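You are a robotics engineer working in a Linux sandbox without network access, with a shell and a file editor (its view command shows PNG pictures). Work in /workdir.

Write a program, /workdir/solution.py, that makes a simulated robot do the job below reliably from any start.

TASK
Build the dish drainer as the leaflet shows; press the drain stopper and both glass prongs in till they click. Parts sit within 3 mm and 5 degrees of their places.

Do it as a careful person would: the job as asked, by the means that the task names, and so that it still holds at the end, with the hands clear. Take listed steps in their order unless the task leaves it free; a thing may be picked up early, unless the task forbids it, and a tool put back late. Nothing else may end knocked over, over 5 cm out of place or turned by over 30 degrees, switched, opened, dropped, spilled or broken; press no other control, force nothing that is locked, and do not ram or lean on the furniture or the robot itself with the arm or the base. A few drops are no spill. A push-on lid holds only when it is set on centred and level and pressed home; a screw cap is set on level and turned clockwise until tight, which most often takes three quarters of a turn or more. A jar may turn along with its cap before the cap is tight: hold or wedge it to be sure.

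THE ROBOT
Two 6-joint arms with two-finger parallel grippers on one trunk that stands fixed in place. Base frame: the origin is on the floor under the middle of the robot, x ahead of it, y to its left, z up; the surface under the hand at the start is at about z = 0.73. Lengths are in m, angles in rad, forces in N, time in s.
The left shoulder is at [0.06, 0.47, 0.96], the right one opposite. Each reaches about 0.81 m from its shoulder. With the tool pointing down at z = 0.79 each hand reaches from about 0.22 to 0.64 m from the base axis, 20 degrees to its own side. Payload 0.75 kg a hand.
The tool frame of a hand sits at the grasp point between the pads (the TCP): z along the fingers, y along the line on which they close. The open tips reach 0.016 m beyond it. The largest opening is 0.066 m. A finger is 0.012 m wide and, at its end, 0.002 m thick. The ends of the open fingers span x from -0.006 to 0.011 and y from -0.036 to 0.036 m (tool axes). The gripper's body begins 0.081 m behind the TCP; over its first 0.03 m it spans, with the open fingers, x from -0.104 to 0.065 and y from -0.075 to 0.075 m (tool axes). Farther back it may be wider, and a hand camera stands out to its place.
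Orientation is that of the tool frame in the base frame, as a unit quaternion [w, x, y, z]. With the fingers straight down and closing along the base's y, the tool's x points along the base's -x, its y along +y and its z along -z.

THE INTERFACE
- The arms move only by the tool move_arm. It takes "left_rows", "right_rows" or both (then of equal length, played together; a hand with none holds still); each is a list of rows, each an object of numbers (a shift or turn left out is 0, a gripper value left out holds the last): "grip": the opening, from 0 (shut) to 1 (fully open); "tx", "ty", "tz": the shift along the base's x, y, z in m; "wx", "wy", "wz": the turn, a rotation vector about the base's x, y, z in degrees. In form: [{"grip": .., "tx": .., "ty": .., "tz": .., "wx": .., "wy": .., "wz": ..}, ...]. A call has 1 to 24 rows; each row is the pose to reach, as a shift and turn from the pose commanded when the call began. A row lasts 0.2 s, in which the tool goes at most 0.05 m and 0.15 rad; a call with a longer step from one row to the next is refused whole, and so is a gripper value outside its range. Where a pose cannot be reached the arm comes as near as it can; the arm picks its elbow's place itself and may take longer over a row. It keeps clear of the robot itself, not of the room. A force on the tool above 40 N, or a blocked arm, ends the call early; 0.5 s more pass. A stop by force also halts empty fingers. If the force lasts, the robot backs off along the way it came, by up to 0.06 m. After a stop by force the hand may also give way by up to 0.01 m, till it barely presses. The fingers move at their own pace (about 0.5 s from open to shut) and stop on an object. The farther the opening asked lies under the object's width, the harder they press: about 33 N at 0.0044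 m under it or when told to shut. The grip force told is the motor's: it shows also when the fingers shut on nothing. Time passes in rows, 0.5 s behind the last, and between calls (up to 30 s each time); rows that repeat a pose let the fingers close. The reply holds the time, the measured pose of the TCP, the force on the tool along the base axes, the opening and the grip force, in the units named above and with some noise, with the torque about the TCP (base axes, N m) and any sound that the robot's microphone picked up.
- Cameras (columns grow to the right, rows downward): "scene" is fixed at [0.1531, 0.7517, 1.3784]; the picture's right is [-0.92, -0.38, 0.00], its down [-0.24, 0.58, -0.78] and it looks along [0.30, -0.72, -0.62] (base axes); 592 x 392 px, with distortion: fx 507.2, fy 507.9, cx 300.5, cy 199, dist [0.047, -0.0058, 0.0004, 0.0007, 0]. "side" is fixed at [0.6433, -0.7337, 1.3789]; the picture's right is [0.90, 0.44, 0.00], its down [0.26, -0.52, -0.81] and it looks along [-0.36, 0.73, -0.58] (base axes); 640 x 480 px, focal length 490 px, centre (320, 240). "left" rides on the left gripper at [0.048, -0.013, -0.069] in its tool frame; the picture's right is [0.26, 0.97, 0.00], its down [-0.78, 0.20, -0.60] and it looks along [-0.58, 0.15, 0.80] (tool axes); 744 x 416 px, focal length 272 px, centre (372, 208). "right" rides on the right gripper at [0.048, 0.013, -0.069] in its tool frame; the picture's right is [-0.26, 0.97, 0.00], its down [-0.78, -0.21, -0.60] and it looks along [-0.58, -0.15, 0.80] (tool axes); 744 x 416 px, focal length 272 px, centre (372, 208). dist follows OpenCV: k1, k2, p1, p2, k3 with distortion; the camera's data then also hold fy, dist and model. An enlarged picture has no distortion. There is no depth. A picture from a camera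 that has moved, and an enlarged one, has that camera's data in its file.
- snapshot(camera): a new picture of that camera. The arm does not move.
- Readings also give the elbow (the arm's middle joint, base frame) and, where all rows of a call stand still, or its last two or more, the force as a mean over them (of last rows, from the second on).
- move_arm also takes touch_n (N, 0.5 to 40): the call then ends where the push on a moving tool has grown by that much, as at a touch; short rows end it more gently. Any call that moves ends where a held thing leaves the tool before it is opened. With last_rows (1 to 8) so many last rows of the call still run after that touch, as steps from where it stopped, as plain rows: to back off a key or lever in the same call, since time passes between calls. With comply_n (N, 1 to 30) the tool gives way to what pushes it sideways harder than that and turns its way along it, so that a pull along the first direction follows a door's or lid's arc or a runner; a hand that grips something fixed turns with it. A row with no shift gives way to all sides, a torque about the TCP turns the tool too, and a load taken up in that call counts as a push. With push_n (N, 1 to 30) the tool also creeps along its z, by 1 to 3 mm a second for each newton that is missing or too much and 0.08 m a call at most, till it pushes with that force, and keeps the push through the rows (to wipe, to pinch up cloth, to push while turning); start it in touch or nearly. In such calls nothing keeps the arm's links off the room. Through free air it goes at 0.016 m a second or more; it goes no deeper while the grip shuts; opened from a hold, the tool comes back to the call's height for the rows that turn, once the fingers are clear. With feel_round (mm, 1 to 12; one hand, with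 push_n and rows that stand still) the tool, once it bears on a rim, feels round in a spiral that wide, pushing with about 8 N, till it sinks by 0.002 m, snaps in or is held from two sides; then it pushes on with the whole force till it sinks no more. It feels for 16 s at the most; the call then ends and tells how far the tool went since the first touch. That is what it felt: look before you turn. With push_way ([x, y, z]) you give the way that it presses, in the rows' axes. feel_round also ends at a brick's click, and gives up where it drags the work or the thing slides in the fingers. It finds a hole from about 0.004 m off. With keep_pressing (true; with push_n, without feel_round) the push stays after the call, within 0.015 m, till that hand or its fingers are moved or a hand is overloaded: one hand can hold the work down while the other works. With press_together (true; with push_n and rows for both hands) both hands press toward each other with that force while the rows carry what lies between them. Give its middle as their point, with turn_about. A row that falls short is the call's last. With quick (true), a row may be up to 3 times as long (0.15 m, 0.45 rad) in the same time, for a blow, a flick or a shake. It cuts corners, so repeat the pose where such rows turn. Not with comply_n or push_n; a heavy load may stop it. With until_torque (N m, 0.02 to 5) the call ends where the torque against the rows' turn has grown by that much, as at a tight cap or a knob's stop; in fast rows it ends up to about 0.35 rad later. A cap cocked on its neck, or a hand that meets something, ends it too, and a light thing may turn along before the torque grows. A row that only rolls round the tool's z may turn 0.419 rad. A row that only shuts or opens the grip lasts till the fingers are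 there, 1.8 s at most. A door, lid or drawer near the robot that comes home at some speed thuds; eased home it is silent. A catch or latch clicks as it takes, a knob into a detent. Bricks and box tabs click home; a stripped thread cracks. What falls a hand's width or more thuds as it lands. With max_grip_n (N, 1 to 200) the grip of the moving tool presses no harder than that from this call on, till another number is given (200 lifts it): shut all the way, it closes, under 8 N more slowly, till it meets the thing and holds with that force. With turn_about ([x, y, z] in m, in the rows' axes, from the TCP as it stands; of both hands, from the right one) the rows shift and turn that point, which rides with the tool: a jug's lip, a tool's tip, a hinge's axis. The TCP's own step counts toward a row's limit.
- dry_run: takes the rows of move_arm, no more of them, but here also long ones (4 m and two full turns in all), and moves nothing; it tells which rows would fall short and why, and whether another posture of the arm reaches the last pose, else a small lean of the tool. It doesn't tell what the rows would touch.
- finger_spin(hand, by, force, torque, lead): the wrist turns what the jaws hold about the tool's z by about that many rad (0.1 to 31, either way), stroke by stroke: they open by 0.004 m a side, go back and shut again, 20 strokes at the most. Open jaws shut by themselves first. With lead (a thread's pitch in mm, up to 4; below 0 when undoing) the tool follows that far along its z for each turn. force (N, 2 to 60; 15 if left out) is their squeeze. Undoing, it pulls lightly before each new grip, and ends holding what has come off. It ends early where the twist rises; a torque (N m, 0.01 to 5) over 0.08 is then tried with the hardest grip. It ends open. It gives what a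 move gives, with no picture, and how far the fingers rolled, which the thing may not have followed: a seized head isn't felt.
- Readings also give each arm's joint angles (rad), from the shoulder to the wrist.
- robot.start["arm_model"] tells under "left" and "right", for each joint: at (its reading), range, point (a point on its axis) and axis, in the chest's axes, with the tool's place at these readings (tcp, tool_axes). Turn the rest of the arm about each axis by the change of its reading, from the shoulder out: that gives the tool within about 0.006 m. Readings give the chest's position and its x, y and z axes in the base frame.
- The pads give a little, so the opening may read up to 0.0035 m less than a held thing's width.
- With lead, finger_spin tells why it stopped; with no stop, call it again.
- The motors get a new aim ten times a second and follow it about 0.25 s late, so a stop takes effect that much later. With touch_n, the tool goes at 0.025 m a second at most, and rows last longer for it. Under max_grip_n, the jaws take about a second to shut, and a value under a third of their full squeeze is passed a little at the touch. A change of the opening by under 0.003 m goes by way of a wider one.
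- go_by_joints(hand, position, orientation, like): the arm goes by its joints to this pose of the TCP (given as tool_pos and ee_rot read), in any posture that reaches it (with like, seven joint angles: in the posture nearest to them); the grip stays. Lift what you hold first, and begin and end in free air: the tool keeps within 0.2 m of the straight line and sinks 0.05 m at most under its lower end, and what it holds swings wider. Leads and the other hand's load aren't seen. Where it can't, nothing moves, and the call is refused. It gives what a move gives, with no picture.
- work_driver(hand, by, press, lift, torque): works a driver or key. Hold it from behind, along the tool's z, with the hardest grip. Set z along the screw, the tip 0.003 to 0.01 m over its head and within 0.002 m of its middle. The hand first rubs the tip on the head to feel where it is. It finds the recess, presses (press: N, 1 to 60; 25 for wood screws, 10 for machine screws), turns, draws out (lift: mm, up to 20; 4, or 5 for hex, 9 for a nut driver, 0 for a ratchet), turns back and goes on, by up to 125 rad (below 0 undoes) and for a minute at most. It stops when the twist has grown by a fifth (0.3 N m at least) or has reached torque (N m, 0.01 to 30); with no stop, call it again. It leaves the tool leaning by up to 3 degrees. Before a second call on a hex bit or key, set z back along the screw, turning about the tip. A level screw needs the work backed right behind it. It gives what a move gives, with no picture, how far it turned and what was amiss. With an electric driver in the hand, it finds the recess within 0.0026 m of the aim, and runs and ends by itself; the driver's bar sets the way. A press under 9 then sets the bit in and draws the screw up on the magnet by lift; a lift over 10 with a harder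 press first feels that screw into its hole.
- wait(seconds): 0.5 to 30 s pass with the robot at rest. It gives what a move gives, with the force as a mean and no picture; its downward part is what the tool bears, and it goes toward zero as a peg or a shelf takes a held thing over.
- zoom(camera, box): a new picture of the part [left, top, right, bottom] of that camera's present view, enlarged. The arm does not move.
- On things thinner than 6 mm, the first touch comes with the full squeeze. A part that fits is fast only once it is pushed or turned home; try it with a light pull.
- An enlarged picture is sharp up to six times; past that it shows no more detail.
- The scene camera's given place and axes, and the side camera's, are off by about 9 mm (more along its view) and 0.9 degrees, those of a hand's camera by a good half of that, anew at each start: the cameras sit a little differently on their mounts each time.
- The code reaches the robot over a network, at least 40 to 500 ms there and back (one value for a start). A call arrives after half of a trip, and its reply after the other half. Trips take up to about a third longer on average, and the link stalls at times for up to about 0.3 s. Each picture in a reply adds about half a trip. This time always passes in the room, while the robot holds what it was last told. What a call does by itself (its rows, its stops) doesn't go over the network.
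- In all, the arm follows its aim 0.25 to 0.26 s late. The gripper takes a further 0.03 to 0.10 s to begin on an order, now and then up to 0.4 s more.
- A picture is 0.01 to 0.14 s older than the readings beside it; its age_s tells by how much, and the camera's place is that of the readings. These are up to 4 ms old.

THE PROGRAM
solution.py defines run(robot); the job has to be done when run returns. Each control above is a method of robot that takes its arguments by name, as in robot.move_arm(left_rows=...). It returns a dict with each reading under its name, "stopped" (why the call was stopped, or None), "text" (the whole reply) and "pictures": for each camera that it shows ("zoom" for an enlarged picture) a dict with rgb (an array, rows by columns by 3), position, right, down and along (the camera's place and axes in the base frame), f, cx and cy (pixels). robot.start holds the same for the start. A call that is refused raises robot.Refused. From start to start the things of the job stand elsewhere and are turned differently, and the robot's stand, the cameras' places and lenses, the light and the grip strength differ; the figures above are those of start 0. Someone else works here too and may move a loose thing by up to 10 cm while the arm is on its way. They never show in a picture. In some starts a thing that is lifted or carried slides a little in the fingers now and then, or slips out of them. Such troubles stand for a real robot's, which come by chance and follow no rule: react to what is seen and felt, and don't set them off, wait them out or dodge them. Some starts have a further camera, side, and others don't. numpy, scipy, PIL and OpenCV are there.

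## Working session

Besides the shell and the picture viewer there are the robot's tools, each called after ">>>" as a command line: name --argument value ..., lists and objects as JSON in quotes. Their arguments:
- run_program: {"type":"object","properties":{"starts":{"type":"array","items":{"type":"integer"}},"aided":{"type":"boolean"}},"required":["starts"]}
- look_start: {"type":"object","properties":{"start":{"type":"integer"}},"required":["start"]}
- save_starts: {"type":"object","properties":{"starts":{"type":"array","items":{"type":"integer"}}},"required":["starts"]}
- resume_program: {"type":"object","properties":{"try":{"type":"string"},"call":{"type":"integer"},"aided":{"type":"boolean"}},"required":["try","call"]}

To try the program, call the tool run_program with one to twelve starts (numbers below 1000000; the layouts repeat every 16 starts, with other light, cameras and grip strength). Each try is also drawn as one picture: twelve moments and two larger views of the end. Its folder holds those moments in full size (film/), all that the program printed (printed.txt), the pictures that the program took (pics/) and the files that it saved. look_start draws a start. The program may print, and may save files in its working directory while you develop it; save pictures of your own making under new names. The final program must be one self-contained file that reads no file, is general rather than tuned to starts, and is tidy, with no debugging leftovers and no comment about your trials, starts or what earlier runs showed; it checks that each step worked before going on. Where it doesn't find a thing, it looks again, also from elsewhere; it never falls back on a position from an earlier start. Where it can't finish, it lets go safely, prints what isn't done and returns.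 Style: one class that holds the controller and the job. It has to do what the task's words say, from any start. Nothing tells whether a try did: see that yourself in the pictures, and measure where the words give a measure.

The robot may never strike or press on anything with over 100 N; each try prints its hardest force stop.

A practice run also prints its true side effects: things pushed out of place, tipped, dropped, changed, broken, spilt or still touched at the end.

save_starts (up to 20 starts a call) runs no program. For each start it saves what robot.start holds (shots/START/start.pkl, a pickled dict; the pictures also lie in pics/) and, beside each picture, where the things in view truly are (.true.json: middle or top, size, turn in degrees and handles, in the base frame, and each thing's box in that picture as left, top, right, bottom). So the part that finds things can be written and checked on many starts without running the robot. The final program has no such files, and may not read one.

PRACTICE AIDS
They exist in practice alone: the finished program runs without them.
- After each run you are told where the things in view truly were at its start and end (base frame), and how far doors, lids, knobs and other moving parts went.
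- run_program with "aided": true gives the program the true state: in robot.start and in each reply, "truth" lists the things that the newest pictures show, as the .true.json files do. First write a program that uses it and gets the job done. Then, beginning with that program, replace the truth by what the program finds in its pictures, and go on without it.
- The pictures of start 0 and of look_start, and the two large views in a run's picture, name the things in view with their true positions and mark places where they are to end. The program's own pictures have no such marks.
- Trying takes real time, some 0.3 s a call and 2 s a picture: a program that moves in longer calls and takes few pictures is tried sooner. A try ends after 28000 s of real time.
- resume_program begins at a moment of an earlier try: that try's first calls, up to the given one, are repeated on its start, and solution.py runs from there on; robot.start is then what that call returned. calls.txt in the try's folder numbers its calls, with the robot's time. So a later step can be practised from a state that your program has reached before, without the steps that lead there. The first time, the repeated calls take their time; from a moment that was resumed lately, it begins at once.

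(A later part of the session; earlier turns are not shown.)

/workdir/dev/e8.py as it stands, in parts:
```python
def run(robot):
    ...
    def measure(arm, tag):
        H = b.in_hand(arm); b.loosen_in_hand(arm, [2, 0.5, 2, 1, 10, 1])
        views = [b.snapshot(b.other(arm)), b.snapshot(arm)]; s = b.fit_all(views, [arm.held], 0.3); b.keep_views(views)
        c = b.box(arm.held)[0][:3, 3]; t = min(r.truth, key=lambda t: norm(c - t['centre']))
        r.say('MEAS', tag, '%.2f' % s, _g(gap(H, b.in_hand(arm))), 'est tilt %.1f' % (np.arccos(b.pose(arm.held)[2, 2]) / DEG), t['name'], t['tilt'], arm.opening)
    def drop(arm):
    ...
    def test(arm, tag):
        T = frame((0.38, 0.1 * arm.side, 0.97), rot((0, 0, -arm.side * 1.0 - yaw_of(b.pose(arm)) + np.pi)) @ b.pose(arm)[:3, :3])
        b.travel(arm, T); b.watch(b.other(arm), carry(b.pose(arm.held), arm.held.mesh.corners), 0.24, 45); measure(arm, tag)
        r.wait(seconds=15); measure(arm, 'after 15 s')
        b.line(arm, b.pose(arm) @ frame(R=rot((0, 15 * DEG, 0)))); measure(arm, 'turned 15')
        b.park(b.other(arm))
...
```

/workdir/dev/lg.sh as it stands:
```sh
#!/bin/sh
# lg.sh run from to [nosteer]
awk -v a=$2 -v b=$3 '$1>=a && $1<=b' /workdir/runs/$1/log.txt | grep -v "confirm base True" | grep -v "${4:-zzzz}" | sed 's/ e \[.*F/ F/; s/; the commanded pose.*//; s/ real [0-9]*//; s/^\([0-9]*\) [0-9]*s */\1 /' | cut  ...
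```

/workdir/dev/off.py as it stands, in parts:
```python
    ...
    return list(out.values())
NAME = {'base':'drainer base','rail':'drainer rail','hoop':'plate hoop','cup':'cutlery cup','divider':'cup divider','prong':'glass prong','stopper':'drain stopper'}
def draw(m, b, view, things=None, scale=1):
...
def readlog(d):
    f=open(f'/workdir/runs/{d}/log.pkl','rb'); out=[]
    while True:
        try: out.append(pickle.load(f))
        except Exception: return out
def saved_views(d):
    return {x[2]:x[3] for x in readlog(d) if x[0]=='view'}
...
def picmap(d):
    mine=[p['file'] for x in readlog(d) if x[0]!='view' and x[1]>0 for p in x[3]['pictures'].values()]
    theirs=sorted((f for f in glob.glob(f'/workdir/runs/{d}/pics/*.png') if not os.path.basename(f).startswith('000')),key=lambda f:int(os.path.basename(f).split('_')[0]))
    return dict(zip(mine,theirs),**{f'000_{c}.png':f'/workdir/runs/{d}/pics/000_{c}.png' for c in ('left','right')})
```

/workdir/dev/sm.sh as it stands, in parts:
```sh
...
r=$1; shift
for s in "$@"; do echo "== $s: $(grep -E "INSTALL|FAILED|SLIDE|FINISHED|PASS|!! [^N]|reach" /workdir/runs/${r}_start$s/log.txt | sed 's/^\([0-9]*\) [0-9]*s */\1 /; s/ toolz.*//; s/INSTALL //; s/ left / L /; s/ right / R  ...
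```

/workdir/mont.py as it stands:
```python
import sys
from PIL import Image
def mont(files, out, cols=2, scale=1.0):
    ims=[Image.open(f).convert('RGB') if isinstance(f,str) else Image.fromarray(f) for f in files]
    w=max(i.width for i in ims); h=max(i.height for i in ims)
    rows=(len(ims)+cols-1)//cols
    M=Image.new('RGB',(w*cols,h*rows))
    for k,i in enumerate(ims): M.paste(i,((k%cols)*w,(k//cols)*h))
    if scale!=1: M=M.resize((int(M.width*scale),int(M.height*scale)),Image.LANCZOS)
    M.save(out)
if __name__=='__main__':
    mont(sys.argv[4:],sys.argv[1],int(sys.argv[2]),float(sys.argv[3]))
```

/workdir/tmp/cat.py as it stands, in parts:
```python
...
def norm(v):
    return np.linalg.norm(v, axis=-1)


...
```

```bash
cd /workdir && for s in 0 1 9; do grep -E "MEAS|FAILED" runs/018_start$s/log.txt | sed 's/^[0-9]* [0-9]*s MEAS//; s/plate hoop//; s/drainer rail//; s/\[[^]]*\]\[[^ ]* \([^ ]*\) [^]]*\]/ry \1/; s/after 15 s/w/; s/turned 15/t/; s/est tilt/e/; s/ 0\.0[0-9]*$//' | cut -c1-100| awk '/^ \(/ {printf "\n"} {printf "%s |", $0}'; done
```

```text
30 50s FAILED the cup is not where it was |
 ('rail', (-35, 0, 14), 20) 0.81 ry 0.1 e 1.5  1 | w 0.57 ry -0.5 e 1.8  1 | t 0.77 ry 0.6 e 16.3  16 |
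 ('rail', (-65, 0, 14), 20) 0.80 ry 0.3 e 3.8  4 | w 0.79 ry -0.0 e 3.8  4 | t 0.78 ry 0.0 e 19.4  19 |
 ('hoop', (0, 0, 97), 10) 0.74 ry 0.3 e 1.5  1 | w 0.70 ry 0.8 e 2.3  2 | t 0.75 ry -0.6 e 16.8  16 |
 ('hoop', (0, -10, 99), 30) 0.78 ry -0.3 e 1.8  1 | w 0.71 ry 0.7 e 2.7  1 | t 0.70 ry -0.8 e 16.7  16 |
 ('hoop', (0, -14, 97), 45) 0.76 ry -0.9 e 0.9  1 | w 0.65 ry 0.7 e 2.2  1 | t 0.77 ry -0.6 e 16.3  16 |
 ('hoop', (0, -21, 98), 55) 0.74 ry -0.8 e 1.8  2 | w 0.63 ry 0.8 e 2.7  2 | t 0.72 ry -0.7 e 16.5  16 |225 452s FAILED stopped in row 10 (left hand): the held thing left the tool; the commanded pose is n |
 ('rail', (-35, 0, 14), 20) 0.79 ry 0.3 e 1.6  1 | w 0.49 ry -0.6 e 1.2  1 | t 0.78 ry 0.6 e 15.7  15 |
 ('rail', (-65, 0, 14), 20) 0.80 ry 0.0 e 1.4  2 | w 0.48 ry -0.6 e 1.1  2 | t 0.77 ry 0.6 e 16.1  16 |
 ('hoop', (0, 0, 97), 10) 0.79 ry -0.5 e 1.2  2 | w 0.77 ry 0.1 e 1.3  1 | t 0.76 ry -0.2 e 14.9  15 |
 ('hoop', (0, -10, 99), 30) 0.75 ry -1.2 e 0.7  1 | w 0.74 ry 0.3 e 0.9  1 | t 0.77 ry -0.1 e 14.9  15 |
 ('hoop', (0, -14, 97), 45) 0.77 ry -1.3 e 1.0  1 | w 0.73 ry 0.2 e 1.1  1 | t 0.75 ry -0.1 e 15.1  15 |
 ('hoop', (0, -21, 98), 55) 0.75 ry -0.6 e 1.0  1 | w 0.65 ry 0.5 e 1.6  1 | t 0.74 ry -0.3 e 15.7  16 |
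 ('hoop', (0, -21, 100), 30) 0.79 ry -0.1 e 1.2  1 | w 0.78 ry 0.0 e 1.4  1 | t 0.76 ry -0.1 e 14.8  15 |67 116s FAILED the prong is not where it was |
 ('rail', (-35, 0, 14), 20) 0.81 ry -0.1 e 1.5  1 | w 0.55 ry -0.2 e 1.4  1 | t 0.79 ry 0.2 e 16.6  16 |110 204s FAILED stopped in row 4 (left hand): the force on the tool passed its limit at 40 N (the re |
 ('hoop', (0, 0, 97), 10) 0.78 ry -0.9 e 0.4  1 | w 0.77 ry 0.7 e 1.1  1 | t 0.80 ry -0.3 e 15.9  16 |
 ('hoop', (0, -10, 99), 30) 0.77 ry 0.3 e 1.3  1 | w 0.77 ry 0.8 e 2.1  1 | t 0.73 ry -0.3 e 17.0  16 |
 ('hoop', (0, -14, 97), 45) 0.76 ry -0.9 e 1.1  1 | w 0.69 ry -0.0 e 2.1  1 | t 0.76 ry -0.0 e 15.7  16 |
 ('hoop', (0, -21, 98), 55) 0.78 ry -1.4 e 0.8  1 | w 0.66 ry 0.9 e 1.4  1 | t 0.80 ry -1.0 e 15.4  16 |
 ('hoop', (0, -21, 100), 30) 0.75 ry -0.5 e 1.7  1 | w 0.72 ry -0.7 e 0.7  1 | t 0.79 ry 0.5 e 14.5  15 |
```

```bash
cd /workdir && dev/lg.sh 018_start9 104 110; dev/lg.sh 018_start9 52 67; cd dev; python3 - <<'E'
from off import *
from PIL import Image
np.set_printoptions(precision=3,suppress=True,linewidth=200)
for x in [x for x in readlog('018_start9') if x[0]=='move_arm' and 104<x[1]<112]:
    r=x[3]; print(x[1],[(k,len(v)) for k,v in x[2].items()], np.array(r['left_tool_pos']), np.array(r['left_joint angles']), r['left_force'],r['right_tool_pos'])
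ims=[]
for d in ('018_start1','018_start9'):
    V=list(saved_views(d)); k=[i for i,n in enumerate(V) if 'left' in n and int(n[:3])>30][0]
    for n in (V[k+1],V[k+5]): print(d,n); ims.append(np.array(Image.open(picmap(d)[n]).convert('RGB'))[:330,100:660])
mont(ims,'/workdir/tmp/a.png',2)
E
```

```text
106 confirm rail True [1.9 8.3 -0.0][-0.0 -0.0 0.4] raf:0.81/297
108 confirm rail True [1.7 0.5 0.4][0.0 0.0 0.0] raf:0.74/294
110 !! stopped in row 4 (left hand): the force on the tool passed its limit at 40 N (the readings are from after the stop)
110 FAILED stopped in row 4 (left hand): the force on the tool passed its limit at 40 N (the readings are from after the stop)
52 steer [-0.6 0.9 0.4][0.1 0.2 0.1] push None F [4 1 5]
54 grip 0 0.0146
56 grip 0.0206 0.0206
59 confirm prong True [-3.5 5.5 -0.0][0.0 0.0 6.4] prh:0.73/264 prh:0.17/155
61 confirm prong False [0.3 -0.3 0.0][0.0 0.0 -0.0] prh:0.74/284 prh:0.12/239
63 watch right True cam-target [-157 21 366]
66 watch right True cam-target [60 29 315]
67 find prong holder True [0.539 -0.271 0.730] -82
67 FAILED the prong is not where it was
105 [('left_rows', 2)] [0.319 0.274 0.822] [ 0.424  0.215  0.     2.241  0.564  0.742 -1.843] [4.4, 0.4, 6.6] [0.4232, -0.1692, 0.8437]
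107 [('left_rows', 5)] [0.322 0.265 0.778] [ 0.452  0.344  0.     2.262  0.71   0.569 -1.997] [3.0, -0.6, 7.0] [0.4235, -0.1692, 0.8445]
109 [('left_rows', 4)] [0.326 0.258 0.77 ] [ 0.468  0.374  0.     2.255  0.757  0.529 -2.042] [-12.0, 8.8, 19.2] [0.4239, -0.1689, 0.8451]
110 [('left_rows', 4)] [0.333 0.252 0.768] [ 0.476  0.387  0.     2.241  0.796  0.501 -2.077] [-0.2, 0.5, 2.2] [0.4237, -0.1692, 0.8455]
111 [('left_rows', 19)] [0.425 0.315 0.917] [ 0.438  0.155  0.     1.874 -0.089  1.004  0.424] [-13.6, 5.7, -2.9] [0.4237, -0.1692, 0.8458]
018_start1 083_right.png
018_start1 091_right.png
018_start9 071_right.png
018_start9 079_right.png
```

View /workdir/tmp/a.png

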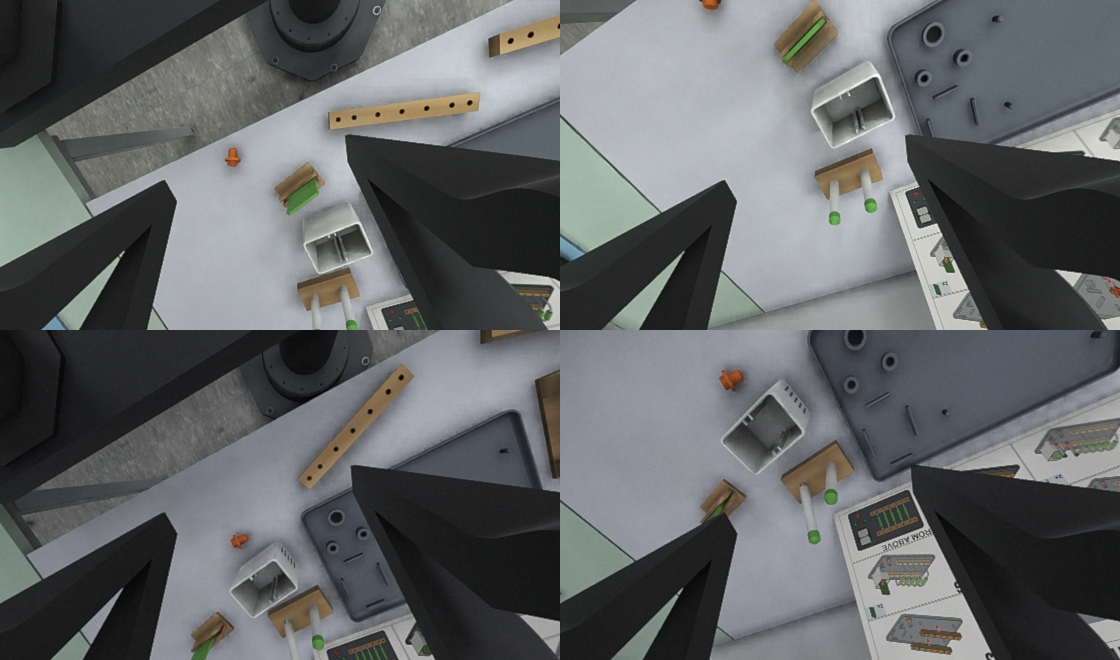

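```bash
cd /workdir/dev && cat > t18.py <<'E'
from off import *
np.set_printoptions(precision=1,suppress=True,linewidth=220)
A=[];R=[]
for d in sorted(os.path.basename(p) for p in glob.glob('/workdir/runs/01[345]_*')):
    L=[x for x in readlog(d) if x[0] in('snapshot','zoom')]; last=None; hist=[]
    for x in L:
        tr=x[3]['truth']; B=[t for t in tr if t['name']=='drainer base']; ra=[t for t in tr if t['name']=='drainer rail' and t['centre'][2]==.749]
        if not B or len(ra)<2: continue
        a,b=(np.array(t['centre']) for t in ra)
        if abs(np.linalg.norm(a-b)-.11)>.003: continue
        y=np.radians(B[0]['yaw']); u=np.array([np.cos(y),np.sin(y),0]); c=(a+b)/2; r=(c-B[0]['centre'])@u*1e3+46
        H=[((t['centre']-c)@u*1e3,t['tilt']) for t in tr if t['name']=='plate hoop' and t['centre'][2]==.789 and np.linalg.norm((t['centre']-c)[:2])<.08]
        H=sorted(H); H=[((h+16)%32-16,t) for h,t in H]; s=''.join(str(int(t)) for h,t in H)
        if not hist or hist[-1]!=s: hist.append(s)
        if len(H)==5: last=(r,H)
    if last: print(d,'rails %.1f'%last[0],np.array(last[1])[:,0],' '.join(hist)[:110]); A+=last[1]; R.append(last[0])
A=np.array(A)
for t in range(6): print(t,(A[:,1]==t).sum(),np.abs(A[A[:,1]==t,0]).mean().round(2) if (A[:,1]==t).any() else '',end=' | ')
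print(np.mean(R),np.std(R)); print([t for t in tr if t['name']=='plate hoop'][:1])
E
python3 t18.py
```

```text
013_start8 rails -1.0 [-3.1 -3.  -2.  -2.  -2.9]  2 43 432 4322 43224 43234 44234
014_start0 rails -1.0 [-3.  -3.   0.  -2.   3.1]  3 44 441 4402 44024 44034
014_start1 rails -0.5 [-2.5 -0.5 -0.5 -2.5 -2.5]  2 20 200 3003 4004 40044
014_start3 rails -1.3 [ 0.3 -3.1 -2.7 -3.2 -2.6]  0 03 033 0442 04444
014_start5 rails 0.0 [ 3.  2.  2. -1. -3.]  4 42 432 4320 43204
014_start7 rails -0.5 [-0.5  2.5  2.5 -2.5 -0.5]  0 01 013 0342 03420 04420
015_start10 rails -1.0 [ 3. -3. -2. -3. -3.]  0 04 040 0400 04000 44344
015_start2 rails -1.0 [-2. -2. -3.  3.  0.]  3  0 40 0 30 440 4040 40440 4440 23440
015_start3 rails -1.2 [-0.2 -0.2 -0.   3.1 -2.8]  2 20 201 2002 0002 00042 00044
015_start4 rails -0.9 [ 2.   2.2  1.5 -0.4 -2.1]  3 32 422 4221 43302 43303
0 12 0.35 | 1 0  | 2 4 2.13 | 3 8 1.98 | 4 26 2.85 | 5 0  | -0.8441902696165109 0.37153078290915426
[{'name': 'plate hoop', 'centre': [0.392, 0.053, 0.789], 'size': [0.012, 0.117, 0.102], 'yaw': -90.0, 'tilt': 4, 'foot_top_z': [0.738, 0.84]}]
```

```bash
cd /workdir && ls && wc -l src/*.py dev/wrap.py && cat mk.sh && cat src/a_geo.py
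```

```text
dev
mk.sh
mont.py
pics
runs
shots
solution.py
src
start0
tmp
  356 src/a_geo.py
  155 src/b_vis.py
  314 src/c_est.py
  175 src/d_move.py
  132 src/e_plan.py
  282 src/f_job.py
   77 dev/wrap.py
 1491 total
#!/bin/sh
# mk.sh [final]
cd /workdir
python3 - "$1" <<'PY'
import glob,sys
parts=[open(f).read().strip('\n') for f in sorted(glob.glob('src/*.py'))]
out=parts[0]
for p in parts[1:]: out+=('\n\n' if p.startswith(' ') else '\n\n\n')+p
out+='\n'
if sys.argv[1]!='final': out+=open('dev/wrap.py').read()
open('solution.py','w').write(out); compile(out,'solution.py','exec')
PY
"""Builds the dish drainer: stopper, two rails, five hoops, cup, divider, two prongs.

Every part has a small mesh model. The models' edges are fitted to the pictures of the hand
cameras, and one Kalman filter tracks the parts together with the errors of the arms and the
camera mounts. One hand carries a part while the other looks on from the side. The base is slid
over the table where a seat lies out of reach.
"""
from itertools import product
from types import SimpleNamespace as Record

import cv2
import numpy as np
from scipy.spatial.transform import Rotation

MM = 1e-3
DEG = np.pi / 180
TABLE = 0.73


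# ---------------------------------------------------------------- rigid motions

def rot(vector):
    return cv2.Rodrigues(np.array(vector, float))[0]


def rotvec(R):
    return Rotation.from_matrix(R).as_rotvec()


def frame(p=(0, 0, 0), R=None):
    T = np.eye(4)
    T[:3, 3] = p
    if R is not None:
        T[:3, :3] = R
    return T


def flat(x=0.0, y=0.0, z=0.0, yaw=0.0):
    return frame((x, y, z), rot((0, 0, yaw)))


def inverse(T):
    return frame(-T[:3, :3].T @ T[:3, 3], T[:3, :3].T)


def carry(T, points):
    """Points (n, 3) under one pose or under a stack of poses."""
    return np.asarray(points) @ np.swapaxes(T[..., :3, :3], -1, -2) + T[..., None, :3, 3]


def raised(T, height):
    T = T.copy()
    T[..., 2, 3] += height
    return T


def gap(A, B):
    """Shift and turn, in base axes, that take pose A to pose B."""
    return np.r_[B[:3, 3] - A[:3, 3], rotvec(B[:3, :3] @ A[:3, :3].T)]


def moved(T, step):
    return frame(T[:3, 3] + step[:3], rot(step[3:]) @ T[:3, :3])


def yaw_of(T):
    return np.arctan2(T[1, 0], T[0, 0])


def adjoint(T):
    """Takes a small motion in T's axes to the same motion about the base origin."""
    R = T[:3, :3]
    return np.block([[R, np.cross(T[:3, 3], R.T).T], [np.zeros((3, 3)), R]])


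def norm(v):
    return np.linalg.norm(v, axis=-1)


def attitude(heading, tilt, lean=0.0):
    """Tool axes, from degrees: fingers down, tilted toward the heading, leant to the side."""
    return (rot((0, 0, heading * DEG)) @ rot((lean * DEG, 0, 0)) @ rot((0, -tilt * DEG, 0))
            @ np.diag([-1.0, 1, -1]))


# ---------------------------------------------------------------- the arm

UPPER_ARM = np.array([0.0595, 0, 0.3])
FOREARM = 0.3
HAND = 0.1998
OPENING = 0.066
PAD = np.array([3, 0, 9]) * MM
REACH = 0.592
# How far each joint trails its command through friction, and how far it yields to a torque of 1 N m.
FRICTION_PLAY = np.array([1.8, 20, 5, 2, 3, 2.5]) * 1e-3
SOFTNESS = 1 / np.array([45, 130, 130, 45, 37, 10])
TABLE_BOX = flat(0.6, 0, TABLE - 0.5), np.array([2, 2, 0.5])
TRUNK_BOX = flat(0, 0, 0.6), np.array([0.18, 0.7, 0.225])


def forward(shoulder, q):
    """Tool pose, joint axes and joint places; every roll counts about its link's +z."""
    links = ((0, 0, 0), UPPER_ARM, (0, 0, FOREARM), (0, 0, 0), (0, 0, 0), (0, 0, HAND))
    R, p, axes, places = np.eye(3), shoulder, [], []
    for angle, axis, link in zip(q, np.eye(3)[[2, 1, 1, 2, 1, 2]], links):
        axes.append(R @ axis)
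        places.append(p)
        R = R @ rot(axis * angle)
        p = p + R @ link
    return frame(p, R), np.array(axes), np.array(places)


def wrist_of(T):
    return T[..., :3, 3] - HAND * T[..., :3, 2]


def drawn_in(shoulder, T, span):
    """A tool pose shifted level toward the shoulder till the wrist is within a span of it."""
    w = wrist_of(T) - shoulder
    radius = np.sqrt(max(span ** 2 - w[2] ** 2, 0.01))
    return frame(w * [1, 1, 0] * min(radius / norm(w[:2]) - 1, 0)) @ T


def joints_for(shoulder, T):
    """Elbow-up joint angles for one tool pose or a stack of them."""
    w = wrist_of(T) - shoulder
    upper, crook = norm(UPPER_ARM), np.arctan2(UPPER_ARM[0], UPPER_ARM[2])
    bend = np.arccos(np.clip((norm(w) ** 2 - upper ** 2 - FOREARM ** 2) / (2 * upper * FOREARM), -1, 1))
    waist = np.arctan2(w[..., 1], w[..., 0])
    lift = (np.arctan2(norm(w[..., :2]), w[..., 2])
            - np.arctan2(FOREARM * np.sin(bend), upper + FOREARM * np.cos(bend)))
    forearm = Rotation.from_euler('ZY', np.stack([waist, lift + bend], -1)).as_matrix()
    R = np.swapaxes(forearm, -1, -2) @ T[..., :3, :3]
    return np.stack([waist, lift - crook, bend + crook, np.arctan2(R[..., 1, 2], R[..., 0, 2]),
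                     np.arccos(np.clip(R[..., 2, 2], -1, 1)), np.arctan2(R[..., 2, 1], -R[..., 2, 0])], -1)


def jacobian(shoulder, q, point):
    _, axes, places = forward(shoulder, q)
    return np.c_[np.cross(axes, point - places), axes].T


def strain(shoulder, T):
    """A cost for tool poses that passes 1 near the ends of the arm's reach and of its joints' ranges."""
    q = np.abs(joints_for(shoulder, T))
    span = norm(wrist_of(T) - shoulder)
    excess = [(span - 0.55) / 0.035, (0.26 - span) / 0.06, (q[..., 3] - 1.2) / 0.8, (0.75 - q[..., 4]) / 0.35,
              (q[..., 4] - 1.85) / 0.22, (q[..., 5] - 2.0) / 0.7]
    return sum(np.maximum(e, 0) ** 4 for e in excess) + 0.05 * q[..., 5]


def hand_balls(opening, side):
    """Balls (x, y, z, radius) in tool axes that cover the fingers, the gripper and its cameras."""
    half = opening / MM / 2
    finger = [(0, 1, 14.5, 1.5), (7, 1, 14.5, 1.5), (-2, 4, 5, 3), (8, 4, 5, 3), (-5, 8, -8, 6), (8, 8, -8, 6),
              (-9, 12, -25, 9), (8, 12, -25, 9), (-13, 16, -47, 12), (16, 16, -47, 12), (-10, 18, -70, 13),
              (8, 18, -70, 13)]
    balls = [(x, s * (half + y), z, r) for x, y, z, r in finger for s in (-1, 1)]
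    balls += [(x, y, -98, 19) for x in (-12, 12) for y in (-58, -29, 0, 29, 58)]
    balls += [(52, -15 * side, -73, 17), (-84, 0, -114, 35), (-45, 0, -130, 24)]
    balls += [(0, 0, z, 36) for z in (-140, -170, -200)]
    return np.array(balls) * MM


def box_distance(points, box):
    T, half = box
    d = np.abs((points - T[:3, 3]) @ T[:3, :3]) - half
    return norm(np.maximum(d, 0)) + np.minimum(d.max(-1), 0)


# ---------------------------------------------------------------- part models, in mm

# Red, green, blue, and whether the brightness depends too much on the light to be relied on.
PAINT = dict(table=(175, 175, 180, 0), tray=(92, 100, 112, 0), floor=(76, 83, 93, 0), hole=(22, 20, 20, 0),
             wood=(165, 130, 85, 0), green=(90, 155, 62, 0), orange=(200, 100, 42, 0), white=(205, 207, 202, 1),
             rim=(205, 207, 202, 1), inner=(120, 122, 117, 0), steel=(170, 170, 170, 1), finger=(0, 0, 0, 0))


def skin(rings, paints, at=(0, 0, 0)):
    """Triangles between successive rings. A paint marked '~' gives no edges worth fitting."""
    count, n = rings.shape[:2]
    i, j = np.meshgrid(np.arange(count - 1), np.arange(n), indexing='ij')
    a, b = i * n + j, i * n + (j + 1) % n
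    faces = np.stack([a, b, b + n, a, b + n, a + n], -1).reshape(-1, 3)
    paints = [paints] * (count - 1) if isinstance(paints, str) else paints
    return rings.reshape(-1, 3) + at, faces, np.repeat(paints, 2 * n)


def lathe(profile, paints, at=(0, 0, 0), half=None, n=6):
    """Sweeps a profile of (radius, z) round an axis or a rectangle; a radius of None closes it."""
    if half is None:
        angle = np.arange(4 * n) * np.pi / 2 / n
        core, out = 0, np.c_[np.cos(angle), np.sin(angle)]
    else:
        corners = np.array([[1, 1], [-1, 1], [-1, -1], [1, -1]])
        angle = (np.arange(4)[:, None] + np.linspace(0, 1, n + 1)).ravel() * np.pi / 2
        core, out = np.repeat(corners * half, n + 1, 0), np.c_[np.cos(angle), np.sin(angle)] if n else corners
    rings = [np.c_[0 * out if r is None else core + r * out, np.full(len(out), z)] for r, z in profile]
    return skin(np.array(rings, float), paints, at)


def block(half_x, half_y, bottom, top, paints, at=(0, 0, 0)):
    return lathe([(None, bottom), (0, bottom), (0, top), (None, top)], paints, at, (half_x, half_y), 0)


def turned(piece, vector, at):
    return piece[0] @ rot(vector).T + at, piece[1], piece[2]


def slab(half_x, half_y, half_z, corner, edge, height):
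    """A green block with rounded corners in its x-z outline and rounded edges at its y faces."""
    end = [(corner - edge * (1 - np.cos(a)), half_y - edge * (1 - np.sin(a))) for a in np.radians([0, 30, 60, 88])]
    end.append((None, half_y))
    piece = lathe([(r, -z) for r, z in end[::-1]] + end, 'green', half=(half_x - corner, half_z - corner), n=3)
    return turned(piece, (np.pi / 2, 0, 0), (0, 0, height))


def bead(outer, inner, top, r):
    """Profile of a wall's rounded top."""
    angles = np.radians([0, 30, 60, 90])
    return ([(outer - r + r * np.cos(a), top - r + r * np.sin(a)) for a in angles]
            + [(inner + r - r * np.sin(a), top - r + r * np.cos(a)) for a in angles])


def mesh(pieces):
    starts = np.cumsum([0] + [len(p[0]) for p in pieces])
    V = np.vstack([p[0] for p in pieces]) * MM
    F = np.vstack([p[1] + s for p, s in zip(pieces, starts)])
    N = np.cross(V[F[:, 1]] - V[F[:, 0]], V[F[:, 2]] - V[F[:, 0]])
    real = norm(N) > 1e-12
    F, N, marked = F[real], N[real] / norm(N[real])[:, None], np.concatenate([p[2] for p in pieces])[real]
    paint = np.char.lstrip(marked, '~')
    sides = {}
    for face, corners in enumerate(F.tolist()):
        for a, b in zip(corners, corners[1:] + corners[:1]):
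            sides.setdefault((min(a, b), max(a, b)), []).append(face)
    edges, pairs = map(np.array, zip(*[(e, f) for e, f in sides.items() if len(f) == 2]))
    fold = (N[pairs[:, 0]] * N[pairs[:, 1]]).sum(1)
    colour = np.array([PAINT[p] for p in paint], float)
    sharp = (fold < 0.78) | (colour[pairs[:, 0]] != colour[pairs[:, 1]]).any(1)
    keep = (sharp | (fold < 0.9999)) & (paint == marked)[pairs].all(1)
    return Record(V=V, F=F, N=N, paint=paint, colour=colour,
                  edges=edges[keep], pairs=pairs[keep], sharp=sharp[keep],
                  middle=(V.max(0) + V.min(0)) / 2, half=(V.max(0) - V.min(0)) / 2,
                  corners=np.array(list(product(*zip(V.min(0), V.max(0))))))


DRAIN = (110, -74)
RAILS = [(-46, -55), (-46, 55)]
CUP = (113, 44)
SOCKETS = [(85, -34), (135, -34)]
HOOP_HOLES = [-64, -32, 0, 32, 64]


def base_mesh():
    pieces = [lathe([(None, 0), (11, 0)] + bead(11, 8, 20, 1.3) + [(8, 8), (None, 8)],
                    ['~tray'] + ['tray'] * 4 + ['~tray'] * 5 + ['~floor'], half=(148.5, 93.5), n=4)]
    for (x, y), end in product(RAILS, (-86, 86)):
        pieces.append(lathe([(None, 8), (3, 8), (3, 20.5), (1.5, 22), (None, 22)], 'tray', (x + end, y, 0), n=4))
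    for place, outer, inner, top in [(s, 8.9, 4.2, 24) for s in SOCKETS] + [(DRAIN, 12.45, 8.3, 17)]:
        profile = [(None, 8), (outer, 8), (outer, top), (inner + 1, top), (inner, top - 0.7), (inner, 8.1), (None, 8.1)]
        pieces.append(lathe(profile, ['tray'] * 4 + ['hole', '~hole'], (*place, 0)))
    for quarter in range(4):
        d, length = ((28.8, 20), (42.8, 16))[quarter % 2]
        cut = [(d, 8), (d + 4, 8), (d + 4, 18.5), (d + 1.6, 18.5), (d, 16.3)]
        core = [np.mean(cut, 0)] * 5
        rings = [[(x, y, z) for x, z in c] for c, y in ((core, length), (cut, length), (cut, -length), (core, -length))]
        pieces.append(turned(skin(np.array(rings), 'tray'), (0, 0, quarter * np.pi / 2), (*CUP, 0)))
    return mesh(pieces)


def rail_mesh():
    holes = [lathe([(3.61, 22.02), (3.6, 22.02), (None, 22.02)], ['wood', 'hole'], (x, 0, 0), n=4)
             for x in [-86, 86] + HOOP_HOLES]
    return mesh([block(98, 12, 0, 22, 'wood')] + holes)


def hoop_mesh():
    leg = [(55, 0, 0, 0), (55, 0, 0, 1.8), (55, 1.5, 0, 3), (55, 40, 0, 3)]
    leg += [(37 + 18 * np.cos(a), 77 + 18 * np.sin(a), a, 3) for a in np.linspace(0, np.pi / 2, 6)]
    wire = leg + [(-y, z, np.pi - a, r) for y, z, a, r in leg[::-1]]
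    u = np.arange(12) * np.pi / 6
    rings = [np.c_[r * np.cos(u), y + r * np.sin(u) * np.cos(a), z + r * np.sin(u) * np.sin(a)] for y, z, a, r in wire]
    return mesh([skin(np.array(rings), 'steel'), slab(6, 28, 7, 2.5, 2.5, 95)])


def cup_mesh():
    pieces = [lathe([(None, 0), (6, 0)] + bead(6, 3.5, 90, 0.8) + [(3.5, 3), (None, 3)],
                    ['white'] * 2 + ['rim'] * 6 + ['inner', 'inner', '~inner'], half=(22, 36), n=4)]
    pieces += [block(3, 1.5, 3, 85, ['~inner', 'inner', 'white'], (x, y, 0)) for x in (-22.5, 22.5) for y in (-4, 4)]
    return mesh(pieces)


def prong_mesh():
    profile = [(None, 0), (3, 0), (4, 1), (4, 14), (7, 14), (7, 99), (8, 99), (8, 110), (4, 114), (None, 114)]
    return mesh([lathe(profile, ['white'] * 5 + ['green'] * 4)])


def stopper_mesh():
    profile = [(None, 0), (7, 0), (8, 1), (8, 7), (12.5, 7), (12.5, 10.2), (7, 10.2), (7, 25), (5, 27), (None, 27)]
    return mesh([lathe(profile, 'orange')])


def finger_mesh(opening):
    # Sections along a finger: z, front edge, back edge, thickness. The fingers toe in by 6 degrees.
    cuts = [(16, 8.6, -1.5, 1.25), (-11.8, 14.1, -11.4, 10.8), (-29.8, 17.75, -17.95, 16.7), (-40.8, 20.1, -22, 19.6),
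            (-45.8, 27.3, -23.9, 18.6), (-51.8, 27.5, -26, 19), (-58.8, 25, -26, 19), (-80, 20, -22, 19)]
    rings = []
    for z, front, back, thick in cuts:
        y = opening / MM / 2 + 0.1025 * max(14.2 - z, 0)
        rings.append([(front, y, z), (back, y, z), (back, y + thick, z), (front, y + thick, z)])
    rings = np.array([[np.mean(rings[0], 0)] * 4] + rings + [[np.mean(rings[-1], 0)] * 4])
    paints = ['finger'] * 5 + ['~finger'] * 4
    return mesh([skin(rings, paints), skin(rings[:, ::-1] * [1, -1, 1], paints)])


def all_meshes():
    bars = [block(98, 12, 6, 44, 'wood', (0, y, 0)) for y in (-55, 55)]
    cheeks = [block(32, 2.5, 10, 40, 'wood', (0, y, 0)) for y in (-5, 5)]
    return {'base': base_mesh(), 'stopper': stopper_mesh(), 'rail': rail_mesh(), 'hoop': hoop_mesh(),
            'cup': cup_mesh(), 'divider': mesh([slab(24.5, 2, 52.5, 8, 0.8, 52.5)]), 'prong': prong_mesh(),
            'hoop holder': mesh([block(100, 70, 0, 6, 'wood')] + bars),
            'divider rack': mesh([block(35, 22, 0, 10, 'wood')] + cheeks),
            'prong holder': mesh([block(50, 25, 0, 20, 'wood')])}


# What each holder carries, and where.
STOCK = {'hoop holder': [('hoop', (38 * k, 0, 8)) for k in range(-2, 3)],
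         'divider rack': [('divider', (0, 0, 10))],
         'prong holder': [('prong', (x, 0, 6)) for x in (-26, 26)]}



# Ways to hold each part: height of the pads, width between them, opening on approach (all mm),
# the first heading and the step between equivalent ones, the largest tilt (degrees).
HOLDS = {'stopper': [(20, 14, 36, 0, 30, 40)],
         'rail': [(14, 24, 40, 0, 180, 35)],
         'hoop': [(97, 12, 24, 90, 180, 50)],
         'cup': [(78, 56, 66, 90, 180, 35)],
         'divider': [(99, 4, 24, 0, 180, 45), (96, 49, 64, 90, 180, 20)],
         'prong': [(104.5, 16, 34, 0, 30, 45)]}

# The leaflet's order: part, its place on the base (the divider's in the cup), depth of its fit (mm).
STEPS = ([('stopper', (*DRAIN, 10), 7)] + [('rail', (*p, 8), 14) for p in RAILS]
         + [('hoop', (RAILS[0][0] + x, 0, 8), 22) for x in HOOP_HOLES]
         + [('cup', (*CUP, 8), 10.5), ('divider', (0, 0, 3), 84)] + [('prong', (*p, 10), 14) for p in SOCKETS])
CLICKING = ('stopper', 'prong')

# Rounds of places to look over the table from: x, y to the hand's own side, heading, tilt.
LOOKOUTS = [[(0.32, 0.2, 10, -20), (0.38, 0.26, 10, -10), (0.44, 0.2, 10, 0)],
            [(0.52, 0.3, -20, 0), (0.5, 0.42, 30, -5), (0.33, 0.38, -20, -20)]]


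def new_seat(kind, place, depth):
    lift = 0.1 if kind == 'hoop' else depth * MM + 0.03
    return Record(kind=kind, rel=frame(np.array(place) * MM), depth=depth * MM, lift=lift, part=None)
```

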